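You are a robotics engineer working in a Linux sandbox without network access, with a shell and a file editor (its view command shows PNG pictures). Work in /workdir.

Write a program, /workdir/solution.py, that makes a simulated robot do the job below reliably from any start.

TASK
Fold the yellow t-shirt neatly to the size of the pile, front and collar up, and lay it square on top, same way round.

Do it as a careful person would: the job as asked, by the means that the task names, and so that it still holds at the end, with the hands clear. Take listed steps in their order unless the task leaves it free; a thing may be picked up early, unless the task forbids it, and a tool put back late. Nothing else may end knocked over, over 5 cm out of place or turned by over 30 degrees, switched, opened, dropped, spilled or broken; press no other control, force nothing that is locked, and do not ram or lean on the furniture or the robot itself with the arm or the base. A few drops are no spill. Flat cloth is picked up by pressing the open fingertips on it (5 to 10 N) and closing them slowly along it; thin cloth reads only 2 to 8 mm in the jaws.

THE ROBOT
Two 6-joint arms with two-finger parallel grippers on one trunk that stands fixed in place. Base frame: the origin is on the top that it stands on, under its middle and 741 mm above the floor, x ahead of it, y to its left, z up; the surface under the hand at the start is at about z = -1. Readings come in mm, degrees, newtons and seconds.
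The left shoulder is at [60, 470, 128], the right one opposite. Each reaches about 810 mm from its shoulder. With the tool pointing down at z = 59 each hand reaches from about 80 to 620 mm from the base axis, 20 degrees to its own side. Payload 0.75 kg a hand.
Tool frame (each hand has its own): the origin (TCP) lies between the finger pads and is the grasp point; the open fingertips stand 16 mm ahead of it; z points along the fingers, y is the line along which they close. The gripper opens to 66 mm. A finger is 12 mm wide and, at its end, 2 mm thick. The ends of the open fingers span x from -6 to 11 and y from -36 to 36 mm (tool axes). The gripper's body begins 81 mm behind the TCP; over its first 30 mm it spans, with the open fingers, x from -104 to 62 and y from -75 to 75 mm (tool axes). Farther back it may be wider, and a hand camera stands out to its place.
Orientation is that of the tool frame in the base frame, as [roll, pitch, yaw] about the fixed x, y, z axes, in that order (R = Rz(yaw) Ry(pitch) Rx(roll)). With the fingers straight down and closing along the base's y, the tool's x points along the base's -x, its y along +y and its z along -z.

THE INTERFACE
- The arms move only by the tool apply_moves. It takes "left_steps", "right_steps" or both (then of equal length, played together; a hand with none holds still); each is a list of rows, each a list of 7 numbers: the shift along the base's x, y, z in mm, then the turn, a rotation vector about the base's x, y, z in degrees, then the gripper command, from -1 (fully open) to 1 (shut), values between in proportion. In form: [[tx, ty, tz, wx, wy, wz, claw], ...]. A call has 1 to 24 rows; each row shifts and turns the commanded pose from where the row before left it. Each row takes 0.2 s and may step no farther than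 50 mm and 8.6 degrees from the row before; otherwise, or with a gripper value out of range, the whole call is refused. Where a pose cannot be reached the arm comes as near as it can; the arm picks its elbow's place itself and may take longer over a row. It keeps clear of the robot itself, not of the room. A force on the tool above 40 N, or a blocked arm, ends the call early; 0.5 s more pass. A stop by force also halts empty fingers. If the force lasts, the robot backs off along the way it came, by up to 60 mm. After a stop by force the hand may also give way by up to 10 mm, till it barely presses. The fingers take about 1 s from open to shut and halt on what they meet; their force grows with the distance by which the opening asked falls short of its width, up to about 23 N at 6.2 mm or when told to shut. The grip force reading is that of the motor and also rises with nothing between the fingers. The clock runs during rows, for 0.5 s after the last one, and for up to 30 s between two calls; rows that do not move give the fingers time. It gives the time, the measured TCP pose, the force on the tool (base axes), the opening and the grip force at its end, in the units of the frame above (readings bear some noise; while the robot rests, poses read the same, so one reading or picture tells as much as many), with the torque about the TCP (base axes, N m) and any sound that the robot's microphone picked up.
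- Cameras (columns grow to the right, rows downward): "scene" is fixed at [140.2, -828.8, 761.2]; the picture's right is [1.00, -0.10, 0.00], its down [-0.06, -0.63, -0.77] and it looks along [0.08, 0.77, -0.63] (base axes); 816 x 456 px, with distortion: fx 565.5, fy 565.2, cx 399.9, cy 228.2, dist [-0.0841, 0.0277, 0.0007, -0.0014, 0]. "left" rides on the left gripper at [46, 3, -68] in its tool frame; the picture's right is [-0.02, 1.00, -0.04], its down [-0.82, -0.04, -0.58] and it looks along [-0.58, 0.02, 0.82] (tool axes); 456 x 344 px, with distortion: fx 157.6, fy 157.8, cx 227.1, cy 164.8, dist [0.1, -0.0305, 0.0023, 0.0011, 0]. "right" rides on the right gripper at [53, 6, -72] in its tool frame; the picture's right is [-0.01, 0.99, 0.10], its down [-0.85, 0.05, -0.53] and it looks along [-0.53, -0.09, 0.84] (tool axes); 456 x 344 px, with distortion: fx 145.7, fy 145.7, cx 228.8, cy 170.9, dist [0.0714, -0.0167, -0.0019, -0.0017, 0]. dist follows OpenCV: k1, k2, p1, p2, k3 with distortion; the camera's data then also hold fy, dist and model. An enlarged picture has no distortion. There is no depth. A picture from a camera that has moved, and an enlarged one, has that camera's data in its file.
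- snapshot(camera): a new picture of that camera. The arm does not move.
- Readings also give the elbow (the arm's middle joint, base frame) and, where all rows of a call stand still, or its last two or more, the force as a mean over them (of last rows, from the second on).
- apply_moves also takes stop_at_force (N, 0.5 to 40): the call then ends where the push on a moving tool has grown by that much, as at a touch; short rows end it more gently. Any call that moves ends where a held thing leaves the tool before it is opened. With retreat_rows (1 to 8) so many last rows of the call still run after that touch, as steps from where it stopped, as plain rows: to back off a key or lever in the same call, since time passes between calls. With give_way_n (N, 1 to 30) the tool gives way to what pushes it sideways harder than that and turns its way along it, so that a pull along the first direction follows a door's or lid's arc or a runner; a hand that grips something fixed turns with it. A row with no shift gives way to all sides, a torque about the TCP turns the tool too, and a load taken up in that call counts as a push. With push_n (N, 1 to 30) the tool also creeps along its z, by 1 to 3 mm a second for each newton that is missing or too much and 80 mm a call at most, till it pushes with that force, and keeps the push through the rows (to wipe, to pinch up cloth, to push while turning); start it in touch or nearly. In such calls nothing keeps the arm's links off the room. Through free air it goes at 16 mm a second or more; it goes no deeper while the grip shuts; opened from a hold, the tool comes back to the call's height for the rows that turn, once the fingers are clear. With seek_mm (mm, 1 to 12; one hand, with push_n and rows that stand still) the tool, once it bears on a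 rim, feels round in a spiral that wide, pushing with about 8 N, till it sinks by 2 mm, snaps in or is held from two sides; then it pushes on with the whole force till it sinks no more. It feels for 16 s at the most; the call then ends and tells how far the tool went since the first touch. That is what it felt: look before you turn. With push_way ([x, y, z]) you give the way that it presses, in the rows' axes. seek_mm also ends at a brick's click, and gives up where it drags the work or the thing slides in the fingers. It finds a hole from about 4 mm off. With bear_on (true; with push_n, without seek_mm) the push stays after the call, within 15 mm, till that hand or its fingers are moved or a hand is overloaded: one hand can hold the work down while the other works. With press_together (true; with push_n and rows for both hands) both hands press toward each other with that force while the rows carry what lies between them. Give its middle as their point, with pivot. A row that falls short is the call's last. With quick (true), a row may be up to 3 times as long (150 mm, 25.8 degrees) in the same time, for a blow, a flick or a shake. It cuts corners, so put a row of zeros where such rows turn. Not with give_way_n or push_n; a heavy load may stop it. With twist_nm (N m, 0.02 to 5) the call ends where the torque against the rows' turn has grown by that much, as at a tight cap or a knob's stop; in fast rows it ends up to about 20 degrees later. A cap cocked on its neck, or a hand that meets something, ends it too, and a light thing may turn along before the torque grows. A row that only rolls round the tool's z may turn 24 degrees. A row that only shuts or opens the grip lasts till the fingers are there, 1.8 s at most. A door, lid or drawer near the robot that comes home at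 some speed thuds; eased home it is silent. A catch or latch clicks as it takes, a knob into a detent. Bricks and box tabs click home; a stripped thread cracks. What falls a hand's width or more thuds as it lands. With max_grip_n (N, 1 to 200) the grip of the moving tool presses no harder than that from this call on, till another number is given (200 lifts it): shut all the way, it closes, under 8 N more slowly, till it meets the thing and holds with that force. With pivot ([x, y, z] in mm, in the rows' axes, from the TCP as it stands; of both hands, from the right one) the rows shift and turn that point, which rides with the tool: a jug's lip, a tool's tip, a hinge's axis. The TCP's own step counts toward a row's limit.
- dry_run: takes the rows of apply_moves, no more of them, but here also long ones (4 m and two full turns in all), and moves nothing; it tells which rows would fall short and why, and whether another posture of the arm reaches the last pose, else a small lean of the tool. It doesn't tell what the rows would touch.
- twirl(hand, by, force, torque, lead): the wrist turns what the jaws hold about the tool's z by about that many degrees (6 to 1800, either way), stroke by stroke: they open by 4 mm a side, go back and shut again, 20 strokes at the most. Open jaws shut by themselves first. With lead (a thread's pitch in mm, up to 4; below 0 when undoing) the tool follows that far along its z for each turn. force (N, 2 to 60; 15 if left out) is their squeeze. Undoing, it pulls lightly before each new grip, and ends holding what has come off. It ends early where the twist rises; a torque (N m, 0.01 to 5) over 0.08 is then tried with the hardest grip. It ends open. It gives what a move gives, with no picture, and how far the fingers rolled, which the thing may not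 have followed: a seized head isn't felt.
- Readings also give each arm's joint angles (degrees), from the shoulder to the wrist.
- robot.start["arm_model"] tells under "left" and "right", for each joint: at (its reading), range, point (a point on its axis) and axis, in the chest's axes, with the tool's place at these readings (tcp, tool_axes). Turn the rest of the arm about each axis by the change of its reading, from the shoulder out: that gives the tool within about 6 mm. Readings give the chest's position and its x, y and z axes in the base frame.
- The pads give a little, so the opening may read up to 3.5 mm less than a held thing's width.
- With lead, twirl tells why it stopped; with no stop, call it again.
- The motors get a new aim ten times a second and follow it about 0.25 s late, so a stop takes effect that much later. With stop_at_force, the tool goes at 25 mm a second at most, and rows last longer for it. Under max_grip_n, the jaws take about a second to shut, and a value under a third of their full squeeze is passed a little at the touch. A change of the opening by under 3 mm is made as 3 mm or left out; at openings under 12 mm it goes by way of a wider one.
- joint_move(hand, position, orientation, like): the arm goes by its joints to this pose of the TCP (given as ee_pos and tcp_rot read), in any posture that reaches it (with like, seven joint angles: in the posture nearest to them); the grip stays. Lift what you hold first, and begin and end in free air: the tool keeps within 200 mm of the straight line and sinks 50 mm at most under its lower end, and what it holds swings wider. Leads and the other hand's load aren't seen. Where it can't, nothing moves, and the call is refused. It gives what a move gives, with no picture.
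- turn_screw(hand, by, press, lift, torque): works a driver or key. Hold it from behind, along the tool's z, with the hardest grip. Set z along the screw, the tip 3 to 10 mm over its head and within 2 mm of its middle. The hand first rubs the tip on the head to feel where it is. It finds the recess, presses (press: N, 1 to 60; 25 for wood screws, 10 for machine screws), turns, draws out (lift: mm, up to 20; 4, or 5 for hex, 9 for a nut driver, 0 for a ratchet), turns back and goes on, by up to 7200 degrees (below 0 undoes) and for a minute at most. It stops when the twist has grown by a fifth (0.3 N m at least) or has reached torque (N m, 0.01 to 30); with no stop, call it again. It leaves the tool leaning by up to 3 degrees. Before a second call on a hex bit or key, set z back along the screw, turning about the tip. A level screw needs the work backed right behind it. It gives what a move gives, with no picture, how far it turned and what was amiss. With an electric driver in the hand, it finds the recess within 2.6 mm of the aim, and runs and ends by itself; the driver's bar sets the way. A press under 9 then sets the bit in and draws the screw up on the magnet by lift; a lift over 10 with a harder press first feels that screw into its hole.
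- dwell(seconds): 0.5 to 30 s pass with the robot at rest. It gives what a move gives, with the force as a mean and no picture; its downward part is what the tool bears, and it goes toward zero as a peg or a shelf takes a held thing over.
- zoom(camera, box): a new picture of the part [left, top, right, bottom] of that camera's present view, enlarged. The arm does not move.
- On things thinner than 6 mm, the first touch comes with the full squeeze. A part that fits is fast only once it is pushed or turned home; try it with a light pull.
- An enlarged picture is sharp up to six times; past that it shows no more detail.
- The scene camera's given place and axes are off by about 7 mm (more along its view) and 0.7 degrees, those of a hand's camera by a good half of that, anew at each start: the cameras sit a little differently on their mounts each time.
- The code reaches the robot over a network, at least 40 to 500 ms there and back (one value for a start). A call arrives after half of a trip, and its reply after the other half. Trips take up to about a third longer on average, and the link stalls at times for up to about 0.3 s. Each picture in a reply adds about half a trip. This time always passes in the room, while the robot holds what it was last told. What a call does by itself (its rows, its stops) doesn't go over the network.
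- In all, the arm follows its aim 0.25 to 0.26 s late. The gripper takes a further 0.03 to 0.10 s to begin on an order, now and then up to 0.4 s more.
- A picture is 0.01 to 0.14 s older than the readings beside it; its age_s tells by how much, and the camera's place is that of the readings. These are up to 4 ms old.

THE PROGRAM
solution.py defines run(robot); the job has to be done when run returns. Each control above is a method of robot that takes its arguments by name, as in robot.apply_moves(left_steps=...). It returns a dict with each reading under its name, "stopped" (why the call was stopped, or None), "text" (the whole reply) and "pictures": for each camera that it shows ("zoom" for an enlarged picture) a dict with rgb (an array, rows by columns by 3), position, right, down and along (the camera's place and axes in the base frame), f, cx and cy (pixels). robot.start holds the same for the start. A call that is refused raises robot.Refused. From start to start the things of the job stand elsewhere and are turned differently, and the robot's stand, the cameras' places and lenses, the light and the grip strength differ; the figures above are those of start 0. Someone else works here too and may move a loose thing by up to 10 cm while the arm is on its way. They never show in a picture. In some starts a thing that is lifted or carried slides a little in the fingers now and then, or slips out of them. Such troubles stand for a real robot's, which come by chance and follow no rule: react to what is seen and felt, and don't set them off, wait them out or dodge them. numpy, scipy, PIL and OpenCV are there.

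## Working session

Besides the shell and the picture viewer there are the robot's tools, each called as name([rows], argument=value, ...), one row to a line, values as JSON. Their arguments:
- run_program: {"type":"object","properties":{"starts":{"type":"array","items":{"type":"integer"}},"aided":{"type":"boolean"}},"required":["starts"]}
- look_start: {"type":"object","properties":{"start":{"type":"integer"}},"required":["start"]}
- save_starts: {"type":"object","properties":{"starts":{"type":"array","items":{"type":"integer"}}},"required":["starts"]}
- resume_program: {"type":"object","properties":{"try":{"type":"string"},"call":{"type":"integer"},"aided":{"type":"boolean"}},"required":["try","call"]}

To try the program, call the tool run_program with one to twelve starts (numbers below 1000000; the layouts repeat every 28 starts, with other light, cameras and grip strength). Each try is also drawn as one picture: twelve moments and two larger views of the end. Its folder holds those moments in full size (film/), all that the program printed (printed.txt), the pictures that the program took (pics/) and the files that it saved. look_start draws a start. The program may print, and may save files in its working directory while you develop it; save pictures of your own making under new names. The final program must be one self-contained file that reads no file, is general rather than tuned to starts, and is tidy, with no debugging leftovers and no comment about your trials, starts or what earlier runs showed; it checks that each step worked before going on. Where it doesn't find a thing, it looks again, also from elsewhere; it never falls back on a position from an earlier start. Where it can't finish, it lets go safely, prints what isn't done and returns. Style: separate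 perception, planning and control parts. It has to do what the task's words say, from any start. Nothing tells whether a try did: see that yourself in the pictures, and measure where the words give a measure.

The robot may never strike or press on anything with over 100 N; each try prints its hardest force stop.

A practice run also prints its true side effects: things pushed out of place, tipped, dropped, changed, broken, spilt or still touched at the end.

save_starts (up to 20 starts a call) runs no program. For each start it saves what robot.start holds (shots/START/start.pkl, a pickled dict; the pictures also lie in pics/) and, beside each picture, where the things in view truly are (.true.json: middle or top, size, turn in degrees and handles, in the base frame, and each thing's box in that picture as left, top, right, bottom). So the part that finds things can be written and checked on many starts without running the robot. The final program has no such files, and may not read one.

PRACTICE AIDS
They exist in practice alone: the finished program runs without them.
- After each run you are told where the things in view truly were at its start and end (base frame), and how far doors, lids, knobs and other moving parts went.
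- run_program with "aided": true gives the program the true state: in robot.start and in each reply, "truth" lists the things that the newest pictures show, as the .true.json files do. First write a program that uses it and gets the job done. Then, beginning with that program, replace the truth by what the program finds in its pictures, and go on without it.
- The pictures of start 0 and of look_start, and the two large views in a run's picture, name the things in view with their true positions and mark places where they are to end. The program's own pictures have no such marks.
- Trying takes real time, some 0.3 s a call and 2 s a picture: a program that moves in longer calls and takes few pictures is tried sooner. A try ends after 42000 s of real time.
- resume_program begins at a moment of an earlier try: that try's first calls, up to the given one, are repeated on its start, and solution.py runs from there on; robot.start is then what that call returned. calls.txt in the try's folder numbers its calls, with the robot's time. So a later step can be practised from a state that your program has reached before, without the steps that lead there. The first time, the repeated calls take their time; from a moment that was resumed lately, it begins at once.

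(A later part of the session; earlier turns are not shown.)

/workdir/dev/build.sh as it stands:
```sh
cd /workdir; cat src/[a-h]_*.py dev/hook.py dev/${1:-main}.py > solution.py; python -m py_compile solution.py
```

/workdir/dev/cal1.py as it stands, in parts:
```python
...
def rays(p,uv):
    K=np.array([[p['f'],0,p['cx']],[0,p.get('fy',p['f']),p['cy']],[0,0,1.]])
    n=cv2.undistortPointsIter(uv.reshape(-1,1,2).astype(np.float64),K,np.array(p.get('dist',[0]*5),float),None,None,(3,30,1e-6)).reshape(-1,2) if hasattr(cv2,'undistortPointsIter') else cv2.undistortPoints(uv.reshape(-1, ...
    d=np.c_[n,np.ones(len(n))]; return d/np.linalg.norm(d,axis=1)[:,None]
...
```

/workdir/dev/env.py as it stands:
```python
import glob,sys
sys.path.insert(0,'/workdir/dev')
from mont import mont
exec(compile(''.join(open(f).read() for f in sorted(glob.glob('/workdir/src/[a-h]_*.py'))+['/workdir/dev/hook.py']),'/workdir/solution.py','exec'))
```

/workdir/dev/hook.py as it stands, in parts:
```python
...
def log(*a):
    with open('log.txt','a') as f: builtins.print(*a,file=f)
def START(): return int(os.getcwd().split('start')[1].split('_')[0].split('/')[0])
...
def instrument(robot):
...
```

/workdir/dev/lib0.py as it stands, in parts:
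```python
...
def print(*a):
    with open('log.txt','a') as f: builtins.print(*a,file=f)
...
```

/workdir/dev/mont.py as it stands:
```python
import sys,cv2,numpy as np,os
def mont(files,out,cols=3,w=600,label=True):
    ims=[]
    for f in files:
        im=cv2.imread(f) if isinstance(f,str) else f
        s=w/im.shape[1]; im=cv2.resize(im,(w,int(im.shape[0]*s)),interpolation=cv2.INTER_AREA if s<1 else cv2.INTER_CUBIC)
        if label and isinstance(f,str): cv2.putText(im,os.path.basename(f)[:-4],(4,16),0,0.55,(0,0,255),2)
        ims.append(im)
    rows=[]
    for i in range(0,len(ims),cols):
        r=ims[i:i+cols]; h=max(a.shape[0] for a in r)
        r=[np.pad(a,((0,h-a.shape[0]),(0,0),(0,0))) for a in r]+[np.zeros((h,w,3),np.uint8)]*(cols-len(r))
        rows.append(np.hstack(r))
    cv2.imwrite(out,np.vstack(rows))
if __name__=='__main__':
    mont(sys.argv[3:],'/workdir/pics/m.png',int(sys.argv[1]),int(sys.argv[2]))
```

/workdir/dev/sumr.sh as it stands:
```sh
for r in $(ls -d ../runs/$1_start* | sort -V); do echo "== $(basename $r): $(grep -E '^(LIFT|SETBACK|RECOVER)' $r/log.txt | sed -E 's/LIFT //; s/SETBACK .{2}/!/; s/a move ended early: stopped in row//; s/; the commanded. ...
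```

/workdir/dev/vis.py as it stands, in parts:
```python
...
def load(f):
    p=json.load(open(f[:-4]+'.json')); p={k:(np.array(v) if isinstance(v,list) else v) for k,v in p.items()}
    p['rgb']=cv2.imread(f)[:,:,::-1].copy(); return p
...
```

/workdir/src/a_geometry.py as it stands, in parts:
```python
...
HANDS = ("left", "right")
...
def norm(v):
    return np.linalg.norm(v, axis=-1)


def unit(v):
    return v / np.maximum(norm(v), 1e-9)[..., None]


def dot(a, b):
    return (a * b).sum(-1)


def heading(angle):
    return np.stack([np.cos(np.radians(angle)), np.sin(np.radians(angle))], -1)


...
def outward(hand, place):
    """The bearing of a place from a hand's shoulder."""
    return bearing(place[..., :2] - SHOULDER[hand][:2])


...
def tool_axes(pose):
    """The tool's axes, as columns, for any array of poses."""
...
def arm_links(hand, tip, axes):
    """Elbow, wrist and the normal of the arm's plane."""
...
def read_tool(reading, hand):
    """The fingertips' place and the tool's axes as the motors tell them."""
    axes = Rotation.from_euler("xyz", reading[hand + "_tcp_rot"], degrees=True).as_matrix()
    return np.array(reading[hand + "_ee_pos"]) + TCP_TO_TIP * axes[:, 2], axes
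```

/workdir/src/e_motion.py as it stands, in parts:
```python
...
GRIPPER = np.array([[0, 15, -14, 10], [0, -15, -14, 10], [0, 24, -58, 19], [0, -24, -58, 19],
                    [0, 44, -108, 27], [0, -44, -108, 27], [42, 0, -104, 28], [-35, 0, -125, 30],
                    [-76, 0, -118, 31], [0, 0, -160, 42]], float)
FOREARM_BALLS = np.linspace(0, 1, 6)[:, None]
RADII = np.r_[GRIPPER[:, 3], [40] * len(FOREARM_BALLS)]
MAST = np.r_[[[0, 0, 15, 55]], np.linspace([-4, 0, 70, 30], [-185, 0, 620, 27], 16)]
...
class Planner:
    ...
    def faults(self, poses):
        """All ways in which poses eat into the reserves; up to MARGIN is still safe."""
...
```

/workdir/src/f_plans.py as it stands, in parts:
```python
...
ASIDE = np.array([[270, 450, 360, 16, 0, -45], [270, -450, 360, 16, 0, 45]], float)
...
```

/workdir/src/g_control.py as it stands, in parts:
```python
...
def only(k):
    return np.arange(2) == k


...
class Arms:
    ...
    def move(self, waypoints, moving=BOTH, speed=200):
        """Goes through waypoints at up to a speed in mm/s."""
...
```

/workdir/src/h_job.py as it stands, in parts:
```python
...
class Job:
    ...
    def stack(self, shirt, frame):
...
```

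```bash
cd /workdir; cat > dev/x2.py <<'EOF'
def run(robot):
    rng=np.random.default_rng(START()); out=[]
    job=Job(instrument(robot)); A=job.arms; A.move([ASIDE],speed=500); rd=A.reading
    t0=time.time()
    for it in range(12):
        k=it%2; hand=HANDS[k]; side=(1,-1)[k]
        tip,axes=read_tool(rd,hand); p0=tip-16*axes[:,2]
        yaw=outward(hand,np.array([100,0]))+rng.uniform(-150,150); lean=rng.normal(0,12,2); z=rng.uniform(10,200); y=rng.uniform(-100,100)
        P=[np.r_[330,y,250,lean,yaw],np.r_[300,y,z,lean,yaw]]+[np.r_[x,y,z,lean,yaw] for x in np.arange(210,-10,-10)]
        rows=[]
        for q in P:
            a=tool_axes(q); p=q[:3]-16*a[:,2]; rows.append([*(p-p0),*Rotation.from_matrix(a@axes.T).as_rotvec(degrees=True),-1]); p0,axes=p,a
        try: r=robot.dry_run(**{hand+'_steps':rows}); log(hand,P[1],time.time()-t0,list(r),r['text'])
        except robot.Refused as e: log('REF',e)
EOF
sh dev/build.sh x2
```

```text
(no output)
```

run_program(starts=[0], aided=true)

```text
start 0: the program ran to its end; ended at 4 s after 13 calls; force stops 0; side effects: none; picture: runs/020_start0/film.png
truly, at the start (base frame, mm): yellow t-shirt middle [142.0, 112.0, 24.0], its own corners (two of the hem, then the upper outer ends) [[161.0, 114.0, 0.0], [106.0, 152.0, 0.0], [71.0, 175.0, 4.0], [233.0, 74.0, 0.0]], the middle of its top edge [93.0, 217.0, 0.0], 24% lying open; price sign middle [512.0, -276.0, 50.0], turned -145.0 degrees; picnic flask middle [317.0, -833.0, 85.0], turned -84.0 degrees; paper plates box middle [629.0, -790.0, 159.0], turned -76.0 degrees; folded yellow t-shirt middle [99.0, -229.0, 51.0], turned -104.0 degrees; folded yellow t-shirt middle [107.0, -234.0, 30.0], turned -103.0 degrees; folded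 yellow t-shirt middle [102.0, -226.0, 9.0], turned -105.0 degrees; picnic beaker middle [223.0, -842.0, 40.0], turned -84.0 degrees
truly, at the end (base frame, mm): yellow t-shirt middle [142.0, 112.0, 24.0], its own corners (two of the hem, then the upper outer ends) [[161.0, 114.0, 0.0], [106.0, 152.0, 0.0], [71.0, 175.0, 4.0], [233.0, 74.0, 0.0]], the middle of its top edge [93.0, 217.0, 0.0], 24% lying open; folded yellow t-shirt middle [99.0, -229.0, 51.0], turned -104.0 degrees; folded yellow t-shirt middle [107.0, -234.0, 30.0], turned -103.0 degrees
```

```bash
cd /workdir; cut -c1-900 runs/020_start0/log.txt | head -50
```

```text
  #1 [1] t2 <module>/run/move 4 l [270 450 360  16   0 -45] err [ 0.4 -0.2  2.3] F [0.6, -1.5, 3.1] op 66.0
  #1 [1] t2 <module>/run/move 4 r [ 270 -450  360   16    0   45] err [ 2.3 -1.4 -2. ] F [0.2, -0.2, -2.5] op 66.0
left [300.   62.7  13.1  -1.6   7.7 -44. ] 0.25951290130615234 ['stopped', 'text', 'left hand would fall short', 'truth', 'pictures'] left hand would fall short: row 1, 16, 17, 18, 19, 20, 21, 22, 23, 24 (row 1: joint 5 at its end (1 is at the shoulder); short by 12.0 mm and 1.0 degrees; no clear posture reaches the last pose from here)
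right [300.   87.  113.3  15.6  11.4 209. ] 0.602527379989624 ['stopped', 'text', 'right hand would fall short', 'truth', 'pictures'] right hand would fall short: row 1, 2, 14, 15, 16, 17, 18, 19, 20, 21, 22, 23, 24 (row 1: the arm is stretched; short by 62.0 mm and 18.0 degrees; no clear posture reaches the last pose from here)
left [300.   45.9  16.4   0.5 -27.9   9.6] 0.8499653339385986 ['stopped', 'text', 'left hand would fall short', 'truth', 'pictures'] left hand would fall short: row 19, 20, 21, 22, 23, 24 (row 19: the arm would meet the robot's body; short by 7.0 mm and 0.0 degrees; no clear posture reaches the last pose from here)
right [300.  -15.5  66.9  -6.5  -3.8 -12.2] 1.0891714096069336 ['stopped', 'text', 'right hand would fall short', 'truth', 'pictures'] right hand would fall short: row 1, 2, 20, 21, 22, 23, 24 (row 1: joint 5 at its end (1 is at the shoulder); short by 76.0 mm and 10.0 degrees; no clear posture reaches the last pose from here)
left [ 300.    23.1  133.    16.4   -8.  -226.6] 1.3700683116912842 ['stopped', 'text', 'left hand would fall short', 'truth', 'pictures'] left hand would fall short: row 1, 2, 3, 4, 5, 6, 7, 8, 9, 10, 11, 12, 13, 14, 15, 16, 17, 18, 19, 20, 21, 22, 23, 24 (row 1: joint 6 at its end (1 is at the shoulder); short by 43.0 mm and 18.0 degrees; no clear posture reaches the last pose from here)
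right [300.   30.1 140.3  -8.9 -11.1  50.2] 1.6406011581420898 ['stopped', 'text', 'right hand would fall short', 'truth', 'pictures'] right hand would fall short: row 1, 2, 3, 4 (row 1: joint 5 at its end (1 is at the shoulder); short by 138.0 mm and 8.0 degrees; another posture of the arm reaches the last pose)
left [300.    5.1 147.1  -2.5  -1.9 -28.6] 1.916614294052124 ['stopped', 'text', 'left hand would fall short', 'truth', 'pictures'] left hand would fall short: row 1, 2, 23, 24 (row 1: the arm is stretched; short by 40.0 mm and 2.0 degrees; no clear posture reaches the last pose from here)
right [300.  -28.4 187.5  -7.8  -1.6  28.2] 2.128322124481201 ['stopped', 'text', 'right hand would fall short', 'truth', 'pictures'] right hand would fall short: row 1, 2, 23, 24 (row 1: joint 5 at its end (1 is at the shoulder); short by 47.0 mm and 3.0 degrees; no clear posture reaches the last pose from here)
left [300.  -21.7  74.2  18.2  16.2 -63.7] 2.478426694869995 ['stopped', 'text', 'left hand would fall short', 'truth', 'pictures'] left hand would fall short: row 1, 2, 18, 19, 20, 21, 22, 23, 24 (row 1: joint 5 at its end (1 is at the shoulder); short by 81.0 mm and 5.0 degrees; no clear posture reaches the last pose from here)
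right [300.   66.5  26.   17.5  23.5 202.2] 2.794830322265625 ['stopped', 'text', 'right hand would fall short', 'truth', 'pictures'] right hand would fall short: row 9, 10, 11, 12, 13, 14, 15, 16, 17, 18, 19, 20, 21, 22, 23, 24 (row 9: the arm would meet the robot's body; short by 7.0 mm and 0.0 degrees; no clear posture reaches the last pose from here)
left [300.  -32.8  21.1 -14.5  -0.1   1. ] 3.1651642322540283 ['stopped', 'text', 'left hand would fall short', 'truth', 'pictures'] left hand would fall short: row 1, 2, 18, 19, 20, 21, 22, 23, 24 (row 1: joint 5 at its end (1 is at the shoulder); short by 124.0 mm and 14.0 degrees; no clear posture reaches the last pose from here)
right [300.  -89.6  53.8   5.2   8.4 -19.8] 3.3546032905578613 ['stopped', 'text', 'every row is in reach', 'truth', 'pictures'] every row is in reach
```

```bash
cd /workdir; cat > dev/x2.py <<'EOF'
import re
def run(robot):
    st=START(); rng=np.random.default_rng(st); out=[]
    job=Job(instrument(robot)); A=job.arms; pl=job.planner; A.move([ASIDE],speed=500)
    k=st%2; hand=HANDS[k]; side=(1,-1)[k]; home=np.r_[330,side*230,130,0,0,0]; home[5]=outward(hand,home)
    A.claws[:]=0; A.move([[home,home]],only(k)); rd=A.reading
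    for it in range(700):
        what=['mast','mast','plate'][it%3]
        for _ in range(500):
            lean=rng.normal(0,17,2)
            if what=='mast':
                z=rng.choice([rng.uniform(0,30),rng.uniform(30,200),rng.uniform(200,450)],p=[.4,.45,.15]); c=np.array([-0.3*max(z-20,0),0]); d=np.r_[-heading(rng.uniform(-110,110)),0]; p=np.r_[c+rng.normal(0,15,2),z]-300*d
            elif rng.random()<.5:
                p=np.r_[rng.uniform(60,210),side*rng.uniform(290,420),130]; d=np.array([0,0,-1.]); lean*=0.5
            else:
                d=np.r_[heading(side*rng.uniform(90,180)),0]; p=np.r_[140+rng.normal(0,25),side*(390+rng.normal(0,25)),rng.uniform(0,20)]-160*d; lean*=0.7
            yaw=outward(hand,p)+rng.uniform(-130,130)
            S=np.arange(0,330 if what=='mast' else 160,5.); P=np.array([np.r_[p+s*d,lean,yaw] for s in S]); PP=np.where(only(k)[:,None],P[:,None],ASIDE)
            F=pl.faults(PP); n=F.shape[1]; o=k*36; m=F[:,o+8:o+24].max(1)
            i=max(int(np.argmax(m>14))-16,0) if what=='mast' else 0
            if what=='mast' and m.max()<14: continue
            if F[i,o:o+8].max()<2 and F[i:i+16,o:o+8].max()<12 and F[i,o+24:o+36].max()<8 and m[i]==0: break
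        else: continue
        P=P[i:i+24] if what=='mast' else P[np.r_[0,8:31]]
        P=P[P[:,2]>-8]
        tip,axes=read_tool(rd,hand); p0=tip-16*axes[:,2]; rows=[]
        for q in P:
            a=tool_axes(q); p=q[:3]-16*a[:,2]; rows.append([*(p-p0),*Rotation.from_matrix(a@axes.T).as_rotvec(degrees=True),0]); p0,axes=p,a
        try: r=robot.dry_run(**{hand+'_steps':rows}); out.append((what,k,P,r['text']))
        except robot.Refused as e: log('REF',e)
    pickle.dump(out,open('probe.pk','wb'))
EOF
sh dev/build.sh x2
```

```text
(no output)
```

run_program(starts=[0,1], aided=true)

```text
start 0: the program ran to its end; ended at 134 s after 702 calls; force stops 0; side effects: none; picture: runs/021_start0/film.png
truly, at the start (base frame, mm): yellow t-shirt middle [142.0, 112.0, 24.0], its own corners (two of the hem, then the upper outer ends) [[161.0, 114.0, 0.0], [106.0, 152.0, 0.0], [71.0, 175.0, 4.0], [233.0, 74.0, 0.0]], the middle of its top edge [93.0, 217.0, 0.0], 24% lying open; price sign middle [512.0, -276.0, 50.0], turned -145.0 degrees; picnic flask middle [317.0, -833.0, 85.0], turned -84.0 degrees; paper plates box middle [629.0, -790.0, 159.0], turned -76.0 degrees; folded yellow t-shirt middle [99.0, -229.0, 51.0], turned -104.0 degrees; folded yellow t-shirt middle [107.0, -234.0, 30.0], turned -103.0 degrees; folded yellow t-shirt middle [102.0, -226.0, 9.0], turned -105.0 degrees; picnic beaker middle [223.0, -842.0, 40.0], turned -84.0 degrees
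truly, at the end (base frame, mm): yellow t-shirt middle [142.0, 112.0, 24.0], its own corners (two of the hem, then the upper outer ends) [[161.0, 114.0, 0.0], [106.0, 152.0, 0.0], [71.0, 175.0, 4.0], [233.0, 74.0, 0.0]], the middle of its top edge [93.0, 217.0, 0.0], 24% lying open; folded yellow t-shirt middle [99.0, -229.0, 51.0], turned -104.0 degrees; folded yellow t-shirt middle [107.0, -234.0, 30.0], turned -103.0 degrees

start 1: the program ran to its end; ended at 94 s after 702 calls; force stops 0; side effects: none; picture: runs/021_start1/film.png
truly, at the start (base frame, mm): yellow t-shirt middle [246.0, 58.0, 20.0], its own corners (two of the hem, then the upper outer ends) [[258.0, 44.0, -4.0], [254.0, 110.0, -4.0], [250.0, 152.0, 0.0], [272.0, -38.0, -5.0]], the middle of its top edge [297.0, 161.0, -4.0], 24% lying open; folded yellow t-shirt middle [247.0, -297.0, 46.0], turned -100.0 degrees; folded yellow t-shirt middle [257.0, -304.0, 25.0], turned -99.0 degrees; folded yellow t-shirt middle [251.0, -300.0, 4.0], turned -101.0 degrees; price sign middle [544.0, -377.0, 46.0], turned -97.0 degrees
truly, at the end (base frame, mm): yellow t-shirt middle [246.0, 58.0, 20.0], its own corners (two of the hem, then the upper outer ends) [[258.0, 44.0, -4.0], [254.0, 110.0, -4.0], [250.0, 152.0, 0.0], [272.0, -38.0, -5.0]], the middle of its top edge [297.0, 161.0, -4.0], 24% lying open; folded yellow t-shirt middle [247.0, -297.0, 46.0], turned -100.0 degrees; folded yellow t-shirt middle [257.0, -304.0, 25.0], turned -99.0 degrees; folded yellow t-shirt middle [251.0, -300.0, 4.0], turned -101.0 degrees; price sign middle [544.0, -377.0, 46.0], turned -97.0 degrees
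```

```bash
cd /workdir/dev; cat > t_body.py <<'EOF'
from env import *
import re, collections
D=sum([pickle.load(open(f,'rb')) for f in glob.glob('/workdir/runs/021*/probe.pk')],[])
C={'mast':[],'plate':[]}; FREE={'mast':[],'plate':[]}; cnt=collections.Counter()
for what,k,P,t in D:
    m=re.search(r'\(row (\d+): (.*?); short by ([\d.]+)',t)
    cnt[what,m and m[2],m and m[1]=='1']+=1
    if not m: FREE[what]+=[(k,P[-1])]; continue
    i=int(m[1])-1
    if 'body' in m[2] and i>0:
        d=unit((P[i]-P[i-1])[:3]); q=P[i].copy(); q[:3]-=d*min(float(m[3]),norm((P[i]-P[i-1])[:3]))*.6; C[what].append((k,q))
def balls(k,q):
    tip,axes=q[:3],tool_axes(q); elbow,wrist,n=arm_links(HANDS[k],tip,axes)
    return np.r_[tip+GRIPPER[:,:3]@axes.T,wrist+FOREARM_BALLS*(elbow-wrist)]
if __name__=='__main__':
    print(cnt)
    G=[]
    for k,q in C['mast']:
        g=norm(balls(k,q)[:,None]-MAST[:,:3])-MAST[:,3]-RADII[:,None]; i,j=np.unravel_index(g.argmin(),g.shape); G.append((g.min(),i,j))
    G=np.array(G)
    for i in range(16):
        if (G[:,1]==i).any(): print('ball',i,(G[:,1]==i).sum(),np.percentile(G[G[:,1]==i,0],[0,10,50,90,100]))
    for j in range(17):
        if (G[:,2]==j).any(): print('mast',j,(G[:,2]==j).sum(),np.percentile(G[G[:,2]==j,0],[0,10,50,90,100]))
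    for k,q in C['plate'][:60]: print(k,q)
EOF
python t_body.py
```

```text
Counter({('mast', "the arm would meet the robot's body", False): 899, ('plate', "the arm would meet the robot's body", False): 320, ('plate', None, None): 145, ('mast', 'joint 6 at its end (1 is at the shoulder)', True): 26, ('mast', None, None): 8, ('plate', 'joint 6 at its end (1 is at the shoulder)', True): 1, ('mast', 'joint 5 at its end (1 is at the shoulder)', False): 1})
ball 0 130 [-11.   -3.5   2.4   9.1  16.5]
ball 1 136 [-13.6  -4.5   1.9   8.9  13.1]
ball 2 10 [ 3.1  3.3  7.1 13.4 14. ]
ball 3 13 [-0.8  0.4  3.6  9.1 10.5]
ball 4 121 [-10.2  -0.9   5.3  11.2  21.1]
ball 5 108 [-14.   -4.    3.2   9.9  18.2]
ball 6 126 [-29.4 -13.5  -6.2   1.5  11.6]
ball 7 4 [-12.1 -11.4  -8.2  -6.8  -6.8]
ball 8 217 [-20.1 -11.9  -3.9   4.3  13.2]
ball 10 32 [-26.7 -18.8 -10.1   2.1  12.5]
ball 11 2 [4.4 4.9 6.7 8.6 9.1]
mast 0 189 [-13.6  -3.7   3.    9.5  16.5]
mast 1 55 [-14.   -8.3   5.2  15.3  21.1]
mast 2 171 [-26.   -9.2   0.5   9.9  21. ]
mast 3 127 [-14.2  -8.6  -1.5   6.   11.6]
mast 4 101 [-26.7 -10.6  -0.7   7.1  12.5]
mast 5 78 [-29.4 -14.8  -1.    6.8  10.1]
mast 6 71 [-18.9  -9.5  -1.4   5.9  11. ]
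mast 7 53 [-24.1 -10.9  -3.7   7.2   9. ]
mast 8 17 [-17.3 -12.6  -2.    5.   11.3]
mast 9 17 [-18.9 -17.6   0.6  10.1  12. ]
mast 10 14 [-14.3 -12.7  -4.7   4.8   6.7]
mast 11 3 [-15.5 -12.3   0.1   3.7   4.7]
mast 12 1 [6. 6. 6. 6. 6.]
mast 13 2 [-9.4 -8.4 -4.1  0.2  1.3]
1 [ 131.5 -352.7   10.2    1.3  -14.6  128.2]
1 [ 126.7 -345.3    5.9   -5.    -2.7  157.9]
1 [ 159.4 -353.4    7.2    4.8   -4.8  -77.7]
1 [ 110.9 -403.7   82.4  -11.6    0.2   31.4]
1 [ 148.3 -348.8   11.   -10.4   11.9   81.7]
1 [ 184.1 -395.7   58.     3.5    7.4  141.2]
1 [ 101.  -327.2   18.    -6.4    5.8  190.2]
1 [ 199.2 -396.4    3.9   -4.2   12.   -73.4]
1 [  77.6 -358.2   83.    -3.8    8.1  158.9]
1 [ 192.7 -399.    15.   -11.7   11.7  -60.7]
1 [ 118.2 -336.7   14.4  -17.8   -0.9  131.8]
1 [ 160.1 -374.6   18.4   -2.4  -11.1   13.1]
1 [ 108.7 -392.2   81.8  -18.4    6.2  -57.8]
1 [ 163.9 -362.2   14.1    7.7    3.8   39.2]
1 [ 187.4 -334.8   -2.6   -0.2    6.7  -20.1]
1 [ 217.9 -400.9   15.3   16.3   -7.3  -50.6]
1 [ 175.4 -378.3   11.6   -4.8   15.5   45.3]
1 [ 141.1 -390.6   10.   -19.3   -9.    46.3]
1 [ 110.6 -346.9   48.     1.9   -1.2   15. ]
1 [ 103.5 -361.9   78.     6.7   -0.    39.4]
1 [  73.4 -341.    58.    14.2    4.1  104.5]
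1 [ 165.1 -393.7   18.9  -32.4    1.6  121.2]
1 [ 147.3 -371.1    6.8   -5.    -7.    71.1]
1 [ 168.6 -377.6   43.    -5.3    1.3  -47.8]
1 [ 159.  -339.    12.    -6.3   12.3  -71.4]
1 [ 194.2 -398.9    8.8   -8.2   -0.1   86.3]
1 [ 211.  -361.8    8.6   17.4    4.    17.7]
1 [ 185.4 -373.9    4.2    9.5   -8.2  130.2]
1 [ 198.9 -341.     2.1    7.     6.3  -74.1]
1 [ 188.3 -385.2   16.6   -8.8    3.4  146.2]
1 [ 142.4 -405.1   77.4  -10.1   -0.6  134.8]
1 [  79.8 -358.2   88.    10.5    4.8  102.6]
1 [ 143.5 -317.6    3.    15.9    9.4   92.3]
1 [ 188.7 -409.5   46.8   -7.3    7.   -99.4]
1 [ 162.4 -366.5   13.9  -16.2    2.6  -26.4]
1 [ 205.1 -389.8   57.4   22.9    7.8  -34.8]
1 [ 103.1 -304.1    6.8   -2.3    9.8  173.3]
1 [ 149.4 -344.4   14.7    8.9   -6.   110.5]
1 [ 182.8 -406.5   63.    -0.2    8.2  -90.1]
1 [ 128.3 -387.2   78.    -7.2  -10.9   45.2]
1 [ 191.1 -386.3    5.7   -0.6   -4.8  -82.4]
1 [ 180.3 -402.4   68.     0.2    4.6  -32.2]
1 [ 128.9 -326.2   19.7   12.     4.   -49.6]
1 [ 155.2 -414.    77.4  -11.6   -0.6  148.2]
1 [ 168.5 -354.9   16.3    5.2   -4.1  101.1]
1 [ 161.7 -371.     6.1    7.2  -16.3  -27.6]
1 [ 109.2 -358.6   81.8   -3.3    9.6   18.9]
1 [ 172.3 -363.6    8.7  -13.8    9.4   -6.6]
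1 [ 177.8 -355.5   18.6    2.8   13.4  139.4]
1 [  94.2 -309.5   13.    12.2    8.4  -23. ]
1 [ 195.3 -418.4   48.     4.1  -11.4  137.8]
1 [ 183.9 -376.8   17.5    9.   -13.2  -70. ]
1 [ 136.9 -404.6   83.   -10.8  -16.1   20.7]
1 [ 258.1 -382.4   16.6   29.    -5.8  105.6]
1 [ 215.8 -417.4   14.6    5.8    3.9  -86.6]
1 [ 151.7 -414.4   78.    -9.3  -13.2   49.4]
1 [ 159.3 -374.1   58.    10.7   -7.5   92.4]
1 [ 143.7 -359.5    3.8   -0.5    7.    60.5]
1 [ 177.4 -361.3    4.4    4.5   -3.7   97.2]
1 [ 172.2 -356.8    5.3   -5.1    3.9  -70.5]
```

View /workdir/start0/pics/000_scene.png

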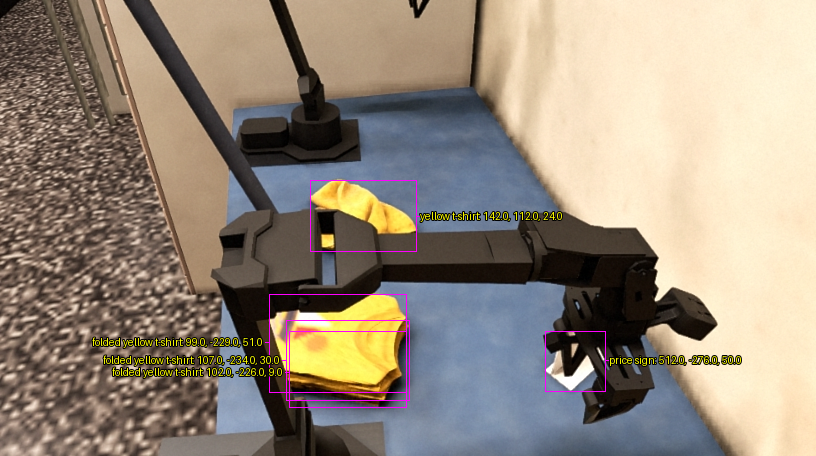

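```bash
cd /workdir/dev; cat > t_body2.py <<'EOF'
from t_body import *
def prep(L):
    tip=np.array([q[:3] for k,q in L]); ax=tool_axes(np.array([q for k,q in L]))
    el=np.array([arm_links(HANDS[k],q[:3],tool_axes(q))[0] for k,q in L]); return tip,ax,el
M=prep(C['mast']); P=prep(C['plate'])
G0=np.r_[GRIPPER,[[0,0,-216,40]]]
def unpack(p): return p[:len(G0)*4].reshape(-1,4),p[len(G0)*4:]
def gaps(p,S,what):
    G,m=unpack(p); tip,ax,el=S; wr=tip-216*ax[...,2]
    B=np.concatenate([tip[:,None]+G[:,:3]@np.swapaxes(ax,1,2),wr[:,None]+FOREARM_BALLS[1:]*(el-wr)[:,None]],1); R=np.r_[G[:,3],[35]*5]
    def prism(beside,above): return np.where(np.minimum(beside,above)>0,np.hypot(beside,above),np.maximum(beside,above))
    if what=='mast':
        d=unit(np.array([m[1],0,1])); q=B-[m[0],0,0]; g1=norm(q-dot(q,d)[...,None]*d)-m[2]
        g2=prism(norm(B[...,:2]-[m[3],0])-m[4],B[...,2]-m[5]); g=np.minimum(g1,g2)
    else:
        xy=np.stack([B[...,0]-60,abs(B[...,1])-470],-1); e=abs(xy)-m[6]
        g=np.minimum(prism(prism(e[...,0],e[...,1]),B[...,2]-m[7]),prism(norm(xy)-m[8],B[...,2]-m[9]))
    return g-R
p0=np.r_[G0.ravel(),19,-0.33,35,0,60,30,105,10,70,190]
def res(p): return np.r_[gaps(p,M,'mast').min(1),gaps(p,P,'plate').min(1),0.25*(p-p0)[:len(G0)*4],0.01*(p-p0)[len(G0)*4:]]
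r=least_squares(res,p0,loss='soft_l1',f_scale=3); G,m=unpack(r.x); print(G.round()); print(m.round(3).tolist())
for S,w in((M,'mast'),(P,'plate')): g=gaps(r.x,S,w); print(w,np.percentile(g.min(1),[0,2,10,50,90,98,100]),np.bincount(g.argmin(1)))
r=least_squares(lambda m:res(np.r_[G0.ravel(),m]),p0[len(G0)*4:],loss='soft_l1',f_scale=3); print(r.x.round(3).tolist()); p=np.r_[G0.ravel(),r.x]
for S,w in((M,'mast'),(P,'plate')): g=gaps(p,S,w); print(w,np.percentile(g.min(1),[0,2,10,50,90,98,100]),np.bincount(g.argmin(1)))
EOF
python t_body2.py; grep -h "'left': array" ../runs/019*/log.txt | sed 's/.*.left.: array//' | cut -c1-200
```

```text
[[  -0.   17.   -9.   -5.]
 [   3.  -17.  -17.   -1.]
 [   2.   24.  -40.    6.]
 [   2.  -21.  -46.    8.]
 [  -1.   55. -103.   12.]
 [  -1.  -51. -107.   13.]
 [  47.    0.  -92.    2.]
 [ -29.   -0. -128.   10.]
 [ -87.    1. -134.   12.]
 [  -2.   -1. -159.   24.]
 [  10.    0. -218.   10.]]
[28.397, -0.355, 37.087, -7.012, 70.296, 48.959, 150.407, 24.965, 78.147, 170.273]
mast [-13.3  -8.1  -5.1  -0.    5.   10.4  15.6] [ 92 127  90  64 125 123  77   3 177   3  11   7]
plate [-21.1 -13.8  -8.5   0.1   7.3  15.6  34.7] [136  69  19  12  32  27  24   0   1]
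[23.974, -0.344, 25.284, -6.804, 57.683, 59.178, 143.753, 12.601, 67.25, 159.094]
mast [-27.2 -15.1  -9.    0.2   7.6  12.2  18.1] [118 131  63  63  93  88 110   4 203   0  24   2]
plate [-24.  -14.6  -9.   -0.2   8.3  16.6  32. ] [111 105  11  11  23  20  36   0   1   0   2]
([ 0.2, -0.3, -0.3,  3.6,  1.1,  0.8, -0.6, -0.1,  0.1,  1.6, -0. , -2.1]), 'right': array([-0.1, -0. ,  0.1, -2.9, -0.2, -6.1,  0.7,  0. ,  0.3, -2.5,  0.1,  1.7])}
([ 0.3,  0.1,  0. ,  4.9, -1.5,  0.7,  1. , -0.3,  0.1, -0.5,  1.1,  3. ]), 'right': array([ 0.2,  0.2,  0.1,  0.7,  0.2,  2.6,  2.1,  0. , -0.4, -4.7, -1.4, -1.5])}
([ 0.1,  0. , -0.1,  2.1,  1.4, -1.3,  0.3, -0. , -0.1, -0.1,  0.3, -2.4]), 'right': array([-0.3, -0.2, -0.1, -1. ,  2.6,  0.5, -0.4,  0.2,  0.2,  1.6, -0.7,  3.9])}
([-0. ,  0.1,  0. ,  2.1,  0.8, -0.8,  1. , -0.6, -0.2, -3.7, -2.4,  0.2]), 'right': array([-0.1,  0.4,  0.2, -0.9,  3.7,  2.9,  0.8, -0.1, -0.1, -2.4, -2.6,  0.3])}
([-0.3,  0. , -0. ,  0.8, -0.1, -6.8,  1.5, -0.3, -0.3, -2.3,  1.5, -2.5]), 'right': array([ 0.2, -0.4, -0.3, -3.4,  0. , -3.6,  0.7, -0. , -0.6,  0.1, -1.9, -2.5])}
([-0.1,  0.4,  0.2,  1.4,  0.5, -4.9,  0.4, -0.1, -0.1,  0.3,  0.2, -2.4]), 'right': array([ 0.4,  0.1,  0.1,  2.6, -0.3,  0. ,  0.9, -0.1, -0.1, -2. , -1.8,  1.4])}
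([ 0.1,  0.2,  0.2,  0.9,  0.2, -0.3,  0.7, -0.1, -0. ,  0.1,  1.2,  1.7]), 'right': array([-0.3,  0.2,  0.2, -1.5,  1.9,  3.7,  0.5, -0.1, -0. ,  0.7, -2.3,  2.1])}
([-0.2,  0.3,  0.2,  2.3, -0. ,  4.3,  1. , -0.3,  0.1, -2.6, -1.3,  1.9]), 'right': array([ 0.1,  0.3,  0.2, -0.9,  0.2, -0.6,  0.2, -0.1, -0.3, -1.4, -0.3, -1.7])}
([-0.1,  0.3,  0.3, -2.3, -2.3, -1. ,  0.4, -0.1, -0. , -1.4, -1.5,  1.7]), 'right': array([-0. ,  0.1,  0.1,  2.4,  0.8,  2.8,  0.5, -0. , -0.1, -2.1, -1.2,  2.4])}
([-0.2,  0.1,  0.1, -0.5,  2.6, -1.6, -0.5,  0.1,  0.1,  1.5,  0.5, -0.7]), 'right': array([-0.3,  0.2,  0.1, -2.7, -0.2,  2.1, -1. , -0.3, -0.1,  2.7,  1.7, -3.3])}
([ 0.1, -0.2, -0.1,  5.3,  0.9,  5.1,  0.4, -0.3, -0.1,  0.2,  0.3,  4.2]), 'right': array([-0. , -0.1, -0.1,  0.4,  2.7,  1.9,  1. ,  0.4, -0. , -1.8, -2.7, -0.5])}
([-0.1,  0.2,  0.1, -1.1, -1.4, -3.7, -0.7, -0.3,  0.1, -0.2, -3.1, -1.9]), 'right': array([ 0.3,  0.4,  0.2, -3.5,  4.8,  1.5, -1.2, -0. ,  0. ,  1. ,  1.2, -4.1])}
```

```bash
cd /workdir/dev; sh sumr.sh 019; ls ../runs/019_start4/pics | tail -8; grep -h "^READY" ../runs/019*/log.txt | sed 's/np.float64//g' | cut -c1-170 | head -0; for s in 3 4 7 13 16 21; do echo == $s; grep -E "^PARCEL|stack/|pinch/press/send" ../runs/019_start$s/log.txt | grep -A40 ^PARCEL | grep -vE "approach|smooth_off/move" | cut -c1-150 | sed -E 's/\[[0-9]+\] t[0-9]+//; s/ F \[.*\] op/ op/'; grep SHIFT ../runs/019_start$s/log.txt | tail -2; done
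```

```text
== 019_start0: tips sleeves hem !a hand did not get where it was sent',) 
== 019_start2: tips sleeves hem sleeves hem sleeves hem !a hand did not get where it was sent',) 
== 019_start3: tips hem sleeves hem 
== 019_start4: tips sleeves hem 
== 019_start7: tips hem sleeves hem 
== 019_start11: tips hem sleeves hem ! 5 (left hand): the held thing left the tool 
== 019_start13: tips sleeves hem 
== 019_start14: tips hem sleeves hem ! 4 (left hand): the held thing left the tool  tips ends hem !a hand did not get where it was sent',) 
== 019_start16: tips hem sleeves hem 
== 019_start17: tips sleeves hem !a hand did not get where it was sent',) 
== 019_start21: tips sleeves hem 
== 019_start24: tips sleeves hem 
238_scene.json
238_scene.png
245_right.json
245_right.png
247_right.json
247_right.png
250_scene.json
250_scene.png
== 3
PARCEL Block(frame=Frame(origin=array([201.5, 141.7]), along=array([-1. ,  0.1])), size=array([214.4, 181.8]), top=0)
  #228  stack/carry/move 16 l [256 -85 260  14 -23 -58] err [ -0.6   0.4 -12.2] op 5.9
  #228  stack/carry/move 16 r [ 321 -189  260   -1    2  -58] err [ 0.2  6.5 -3.4] op 6.9
  #230  stack/carry/move 15 l [  90 -189   70   14  -23  -58] err [19.7 -0.6 -0. ] op 5.9
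  #230  stack/carry/move 15 r [ 155 -293   70   -1    2  -58] err [ 3.2 -0.6  6.9] op 6.9
  #231  stack/trim/move 1 l [  73 -188   70   14  -23  -58] err [26.2 -1.5  0.1] op 5.9
  #231  stack/trim/move 1 r [ 152 -292   64   -1    2  -58] err [ 2.9 -0.1  9.3] op 6.9
  #232  stack/trim/move 1 l [  65 -188   70   14  -23  -58] err [25.2 -2.8  0.7] op 5.9
  #233  stack/smooth_off/grip 1 l [  65 -188   70   14  -23  -58] err [ 6.7 -2.2 -4.7] op 26.4
  #233  stack/smooth_off/grip 1 r [ 152 -292   64   -1    2  -58] err [ 1.6 -0.3  8.3] op 26.1
SHIFT left [293.  198.3] [5 4]
SHIFT right [291.   75.7] [  6 -16]
== 4
PARCEL Block(frame=Frame(origin=array([221.5, 122.4]), along=array([-1. ,  0.1])), size=array([223.2, 187.5]), top=0)
  #205  stack/carry/move 18 l [ 313 -130  266    9  -41  -76] err [  3.2   0.  -13.9] op 5.4
  #205  stack/carry/move 18 r [ 345 -255  266    0    2  105] err [ 1.3  6.  -1.6] op 5.1
  #207  stack/carry/move 17 l [ 114 -182   67    9  -41  -76] err [25.9  3.   4.6] op 5.1
  #207  stack/carry/move 17 r [ 146 -306   67    0    2  104] err [4.4 4.1 4.6] op 5.3
  #208  stack/trim/move 1 l [  91 -184   62    9  -41  -76] err [30.6  0.5  8. ] op 5.1
  #208  stack/trim/move 1 r [ 142 -309   62    0    2  104] err [3.9 4.6 6. ] op 5.3
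  #209  stack/trim/move 1 l [  84 -182   59    9  -41  -76] err [31.1 -2.8 11.5] op 5.1
  #210  stack/smooth_off/grip 1 l [  84 -182   59    9  -41  -76] err [16.9 -3.6  9.2] op 26.6
  #210  stack/smooth_off/grip 1 r [ 142 -309   62    0    2  104] err [2.  3.1 5.6] op 26.2
SHIFT left [318.8 180.7] [4 6]
SHIFT right [315.   52.5] [ 4 -2]
== 7
PARCEL Block(frame=Frame(origin=array([243.6,  94.4]), along=array([-1.,  0.])), size=array([219.5, 177.9]), top=0)
  #227  stack/carry/move 20 l [ 254 -249  272    1  -70   53] err [  0.1  -1.5 -15.7] op 4.9
  #227  stack/carry/move 20 r [ 182 -344  272    5    6   53] err [0.3 4.8 1.4] op 5.6
  #229  stack/carry/move 16 l [  93 -128   77  -18  -24   53] err [11.3 -3.6 -2. ] op 4.9
  #229  stack/carry/move 16 r [  21 -224   77    5    6   53] err [ 6.1 -2.9  1.2] op 5.8
  #230  stack/trim/move 1 l [  83 -125   79  -18  -24   53] err [14.  -2.9 -3.7] op 4.9
  #230  stack/trim/move 1 r [  16 -221   76    5    7   53] err [ 6.4 -2.6  1.8] op 5.8
  #231  stack/trim/move 1 l [  79 -125   80  -19  -25   53] err [16.5 -2.9 -5.4] op 4.9
  #232  stack/smooth_off/grip 1 l [  79 -125   80  -19  -25   53] err [ 5.   0.  -8.9] op 25.7
  #232  stack/smooth_off/grip 1 r [  16 -221   76    5    7   53] err [ 3.6 -2.1  1.9] op 25.7
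SHIFT left [333.  152.1] [2 4]
SHIFT right [337.1  33.2] [ 2 -2]
== 13
PARCEL Block(frame=Frame(origin=array([216.1, 142.5]), along=array([-1. ,  0.2])), size=array([226.9, 190.6]), top=0)
  #209  stack/carry/move 22 l [ 385 -165  278    5  -64 -101] err [  0.8  -0.1 -12.8] op 6.1
  #209  stack/carry/move 22 r [ 360 -293  278    0   -1   79] err [-0.6  4.1 -3.1] op 7.7
  #211  stack/carry/move 17 l [ 180 -124   75   -8  -42 -101] err [13.7 -0.1  0.6] op 6.2
  #211  stack/carry/move 17 r [ 155 -253   75    0   -1   79] err [ 0.9 -0.2  3.9] op 7.8
  #212  stack/trim/move 1 l [ 168 -124   75   -8  -43 -101] err [16.2  0.6  1. ] op 6.2
  #213  stack/trim/move 1 l [ 165 -125   74   -8  -43 -101] err [19.4  0.9  1.2] op 6.2
  #214  stack/smooth_off/grip 1 l [ 165 -125   74   -8  -43 -101] err [ 2.6  0.1 -1.9] op 26.2
  #214  stack/smooth_off/grip 1 r [ 155 -253   75    0   -1   79] err [-0.3 -0.4  3.4] op 25.8
SHIFT left [321.3 188.6] [5 6]
SHIFT right [297.6  59.7] [ 2 -4]
== 16
PARCEL Block(frame=Frame(origin=array([233.8, 122.4]), along=array([-1. ,  0.1])), size=array([206.3, 177.5]), top=0)
  #226  stack/carry/move 18 l [ 350 -175  257   27  -47  -59] err [  2.4   3.8 -16.8] op 7.5
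  #226  stack/carry/move 18 r [ 410 -276  257   -2    3  121] err [-2.4  7.7 -4.9] op 6.7
  #228  stack/carry/move 15 l [ 190 -272   75   23  -49  -59] err [23.6  4.7  2.5] op 7.2
  #228  stack/carry/move 15 r [ 250 -372   75   -2    3  121] err [-1.5  5.8  5.6] op 6.7
  #229  stack/trim/move 1 l [ 168 -276   73   23  -50  -59] err [30.2  5.   3.3] op 7.2
  #229  stack/trim/move 1 r [ 251 -377   70   -2    3  121] err [-2.9  7.4  6.9] op 6.7
  #230  stack/trim/move 1 l [ 160 -276   72   23  -50  -59] err [36.6  5.6  4. ] op 7.2
  #231  stack/smooth_off/grip 1 l [ 160 -276   72   23  -50  -59] err [21.6  2.5  1.6] op 24.4
  #231  stack/smooth_off/grip 1 r [ 251 -377   70   -2    3  121] err [-3.5  5.9  5.8] op 25.5
SHIFT left [315.2 175.1] [4 8]
SHIFT right [318.1  58. ] [ 4 -2]
== 21
PARCEL Block(frame=Frame(origin=array([227. , 118.4]), along=array([-1. ,  0.1])), size=array([212.9, 165.8]), top=0)
  #208  stack/carry/move 19 l [ 307 -228  265    5  -68   75] err [  1.    0.3 -17.9] op 6.5
  #208  stack/carry/move 19 r [ 280 -329  265    1    5   75] err [2.9 3.9 0.4] op 4.2
  #210  stack/carry/move 15 l [ 120 -178   77  -10  -38   68] err [20.5 -2.3 -0.2] op 6.5
  #210  stack/carry/move 15 r [  93 -279   77    1    5   75] err [3.5 1.2 5.7] op 4.2
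  #211  stack/trim/move 1 l [ 101 -176   77  -10  -38   67] err [25.9 -2.1 -0.6] op 6.5
  #211  stack/trim/move 1 r [  89 -280   72    1    5   75] err [4.1 2.3 6.3] op 4.6
  #212  stack/trim/move 1 l [  94 -176   77  -10  -38   66] err [28.  -1.7 -1. ] op 6.8
  #213  stack/smooth_off/grip 1 l [  94 -176   77  -10  -38   66] err [ 4.4  0.5 -5.1] op 25.8
  #213  stack/smooth_off/grip 1 r [  89 -280   72    1    5   75] err [2.6 1.7 5. ] op 26.2
SHIFT left [319.5 162.3] [ 2 21]
SHIFT right [313.9  57.8] [ 2 -4]
```

```bash
cd /workdir/dev; python fin.py 019_start3,019_start4,019_start7,019_start13,019_start16,019_start21 1 4 330
```

```text
(no output)
```

View /workdir/pics/m.png

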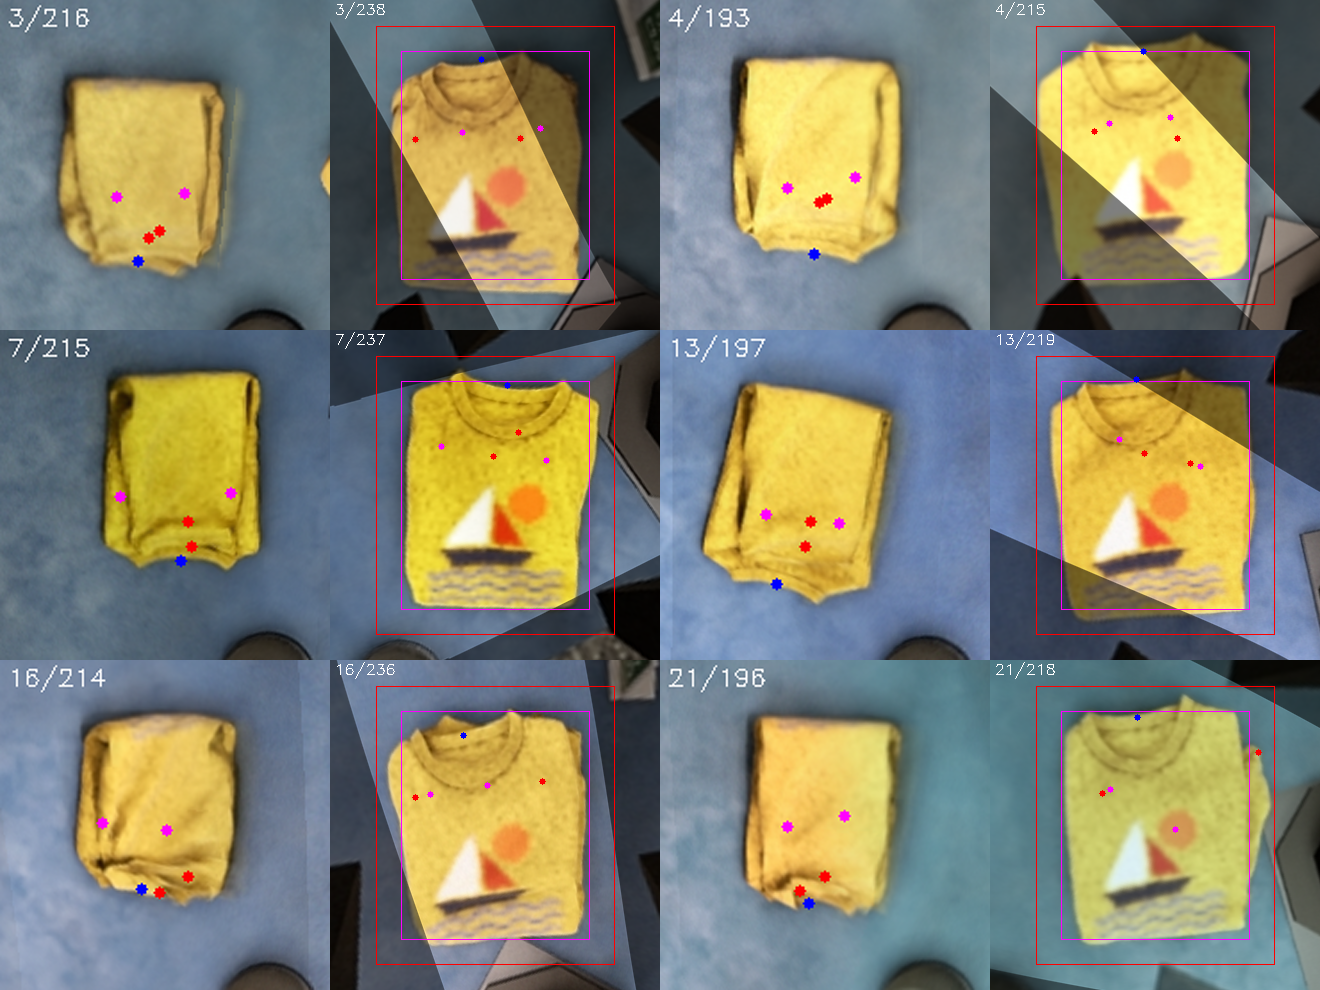

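```bash
cd /workdir/dev; cat > t_body3.py <<'EOF'
from t_body import *
im=np.full((700,700,3),255,np.uint8); px=lambda p:(int((480-abs(p[1]))*3),int((280-p[0])*3))
cv2.rectangle(im,px((160,370)),px((0,480)),(0,0,0),1)
for k,q in FREE['plate']: cv2.circle(im,px(q),3,(0,180,0),-1)
for k,q in C['plate']:
    if q[2]<30: cv2.putText(im,'%d'%q[2],px(q),0,0.38,(0,0,255) if k else (255,0,0),1)
    else: cv2.circle(im,px(q),2,(150,150,150),-1)
cv2.imwrite('/workdir/pics/m.png',im)
EOF
python t_body3.py
```

```text
(no output)
```

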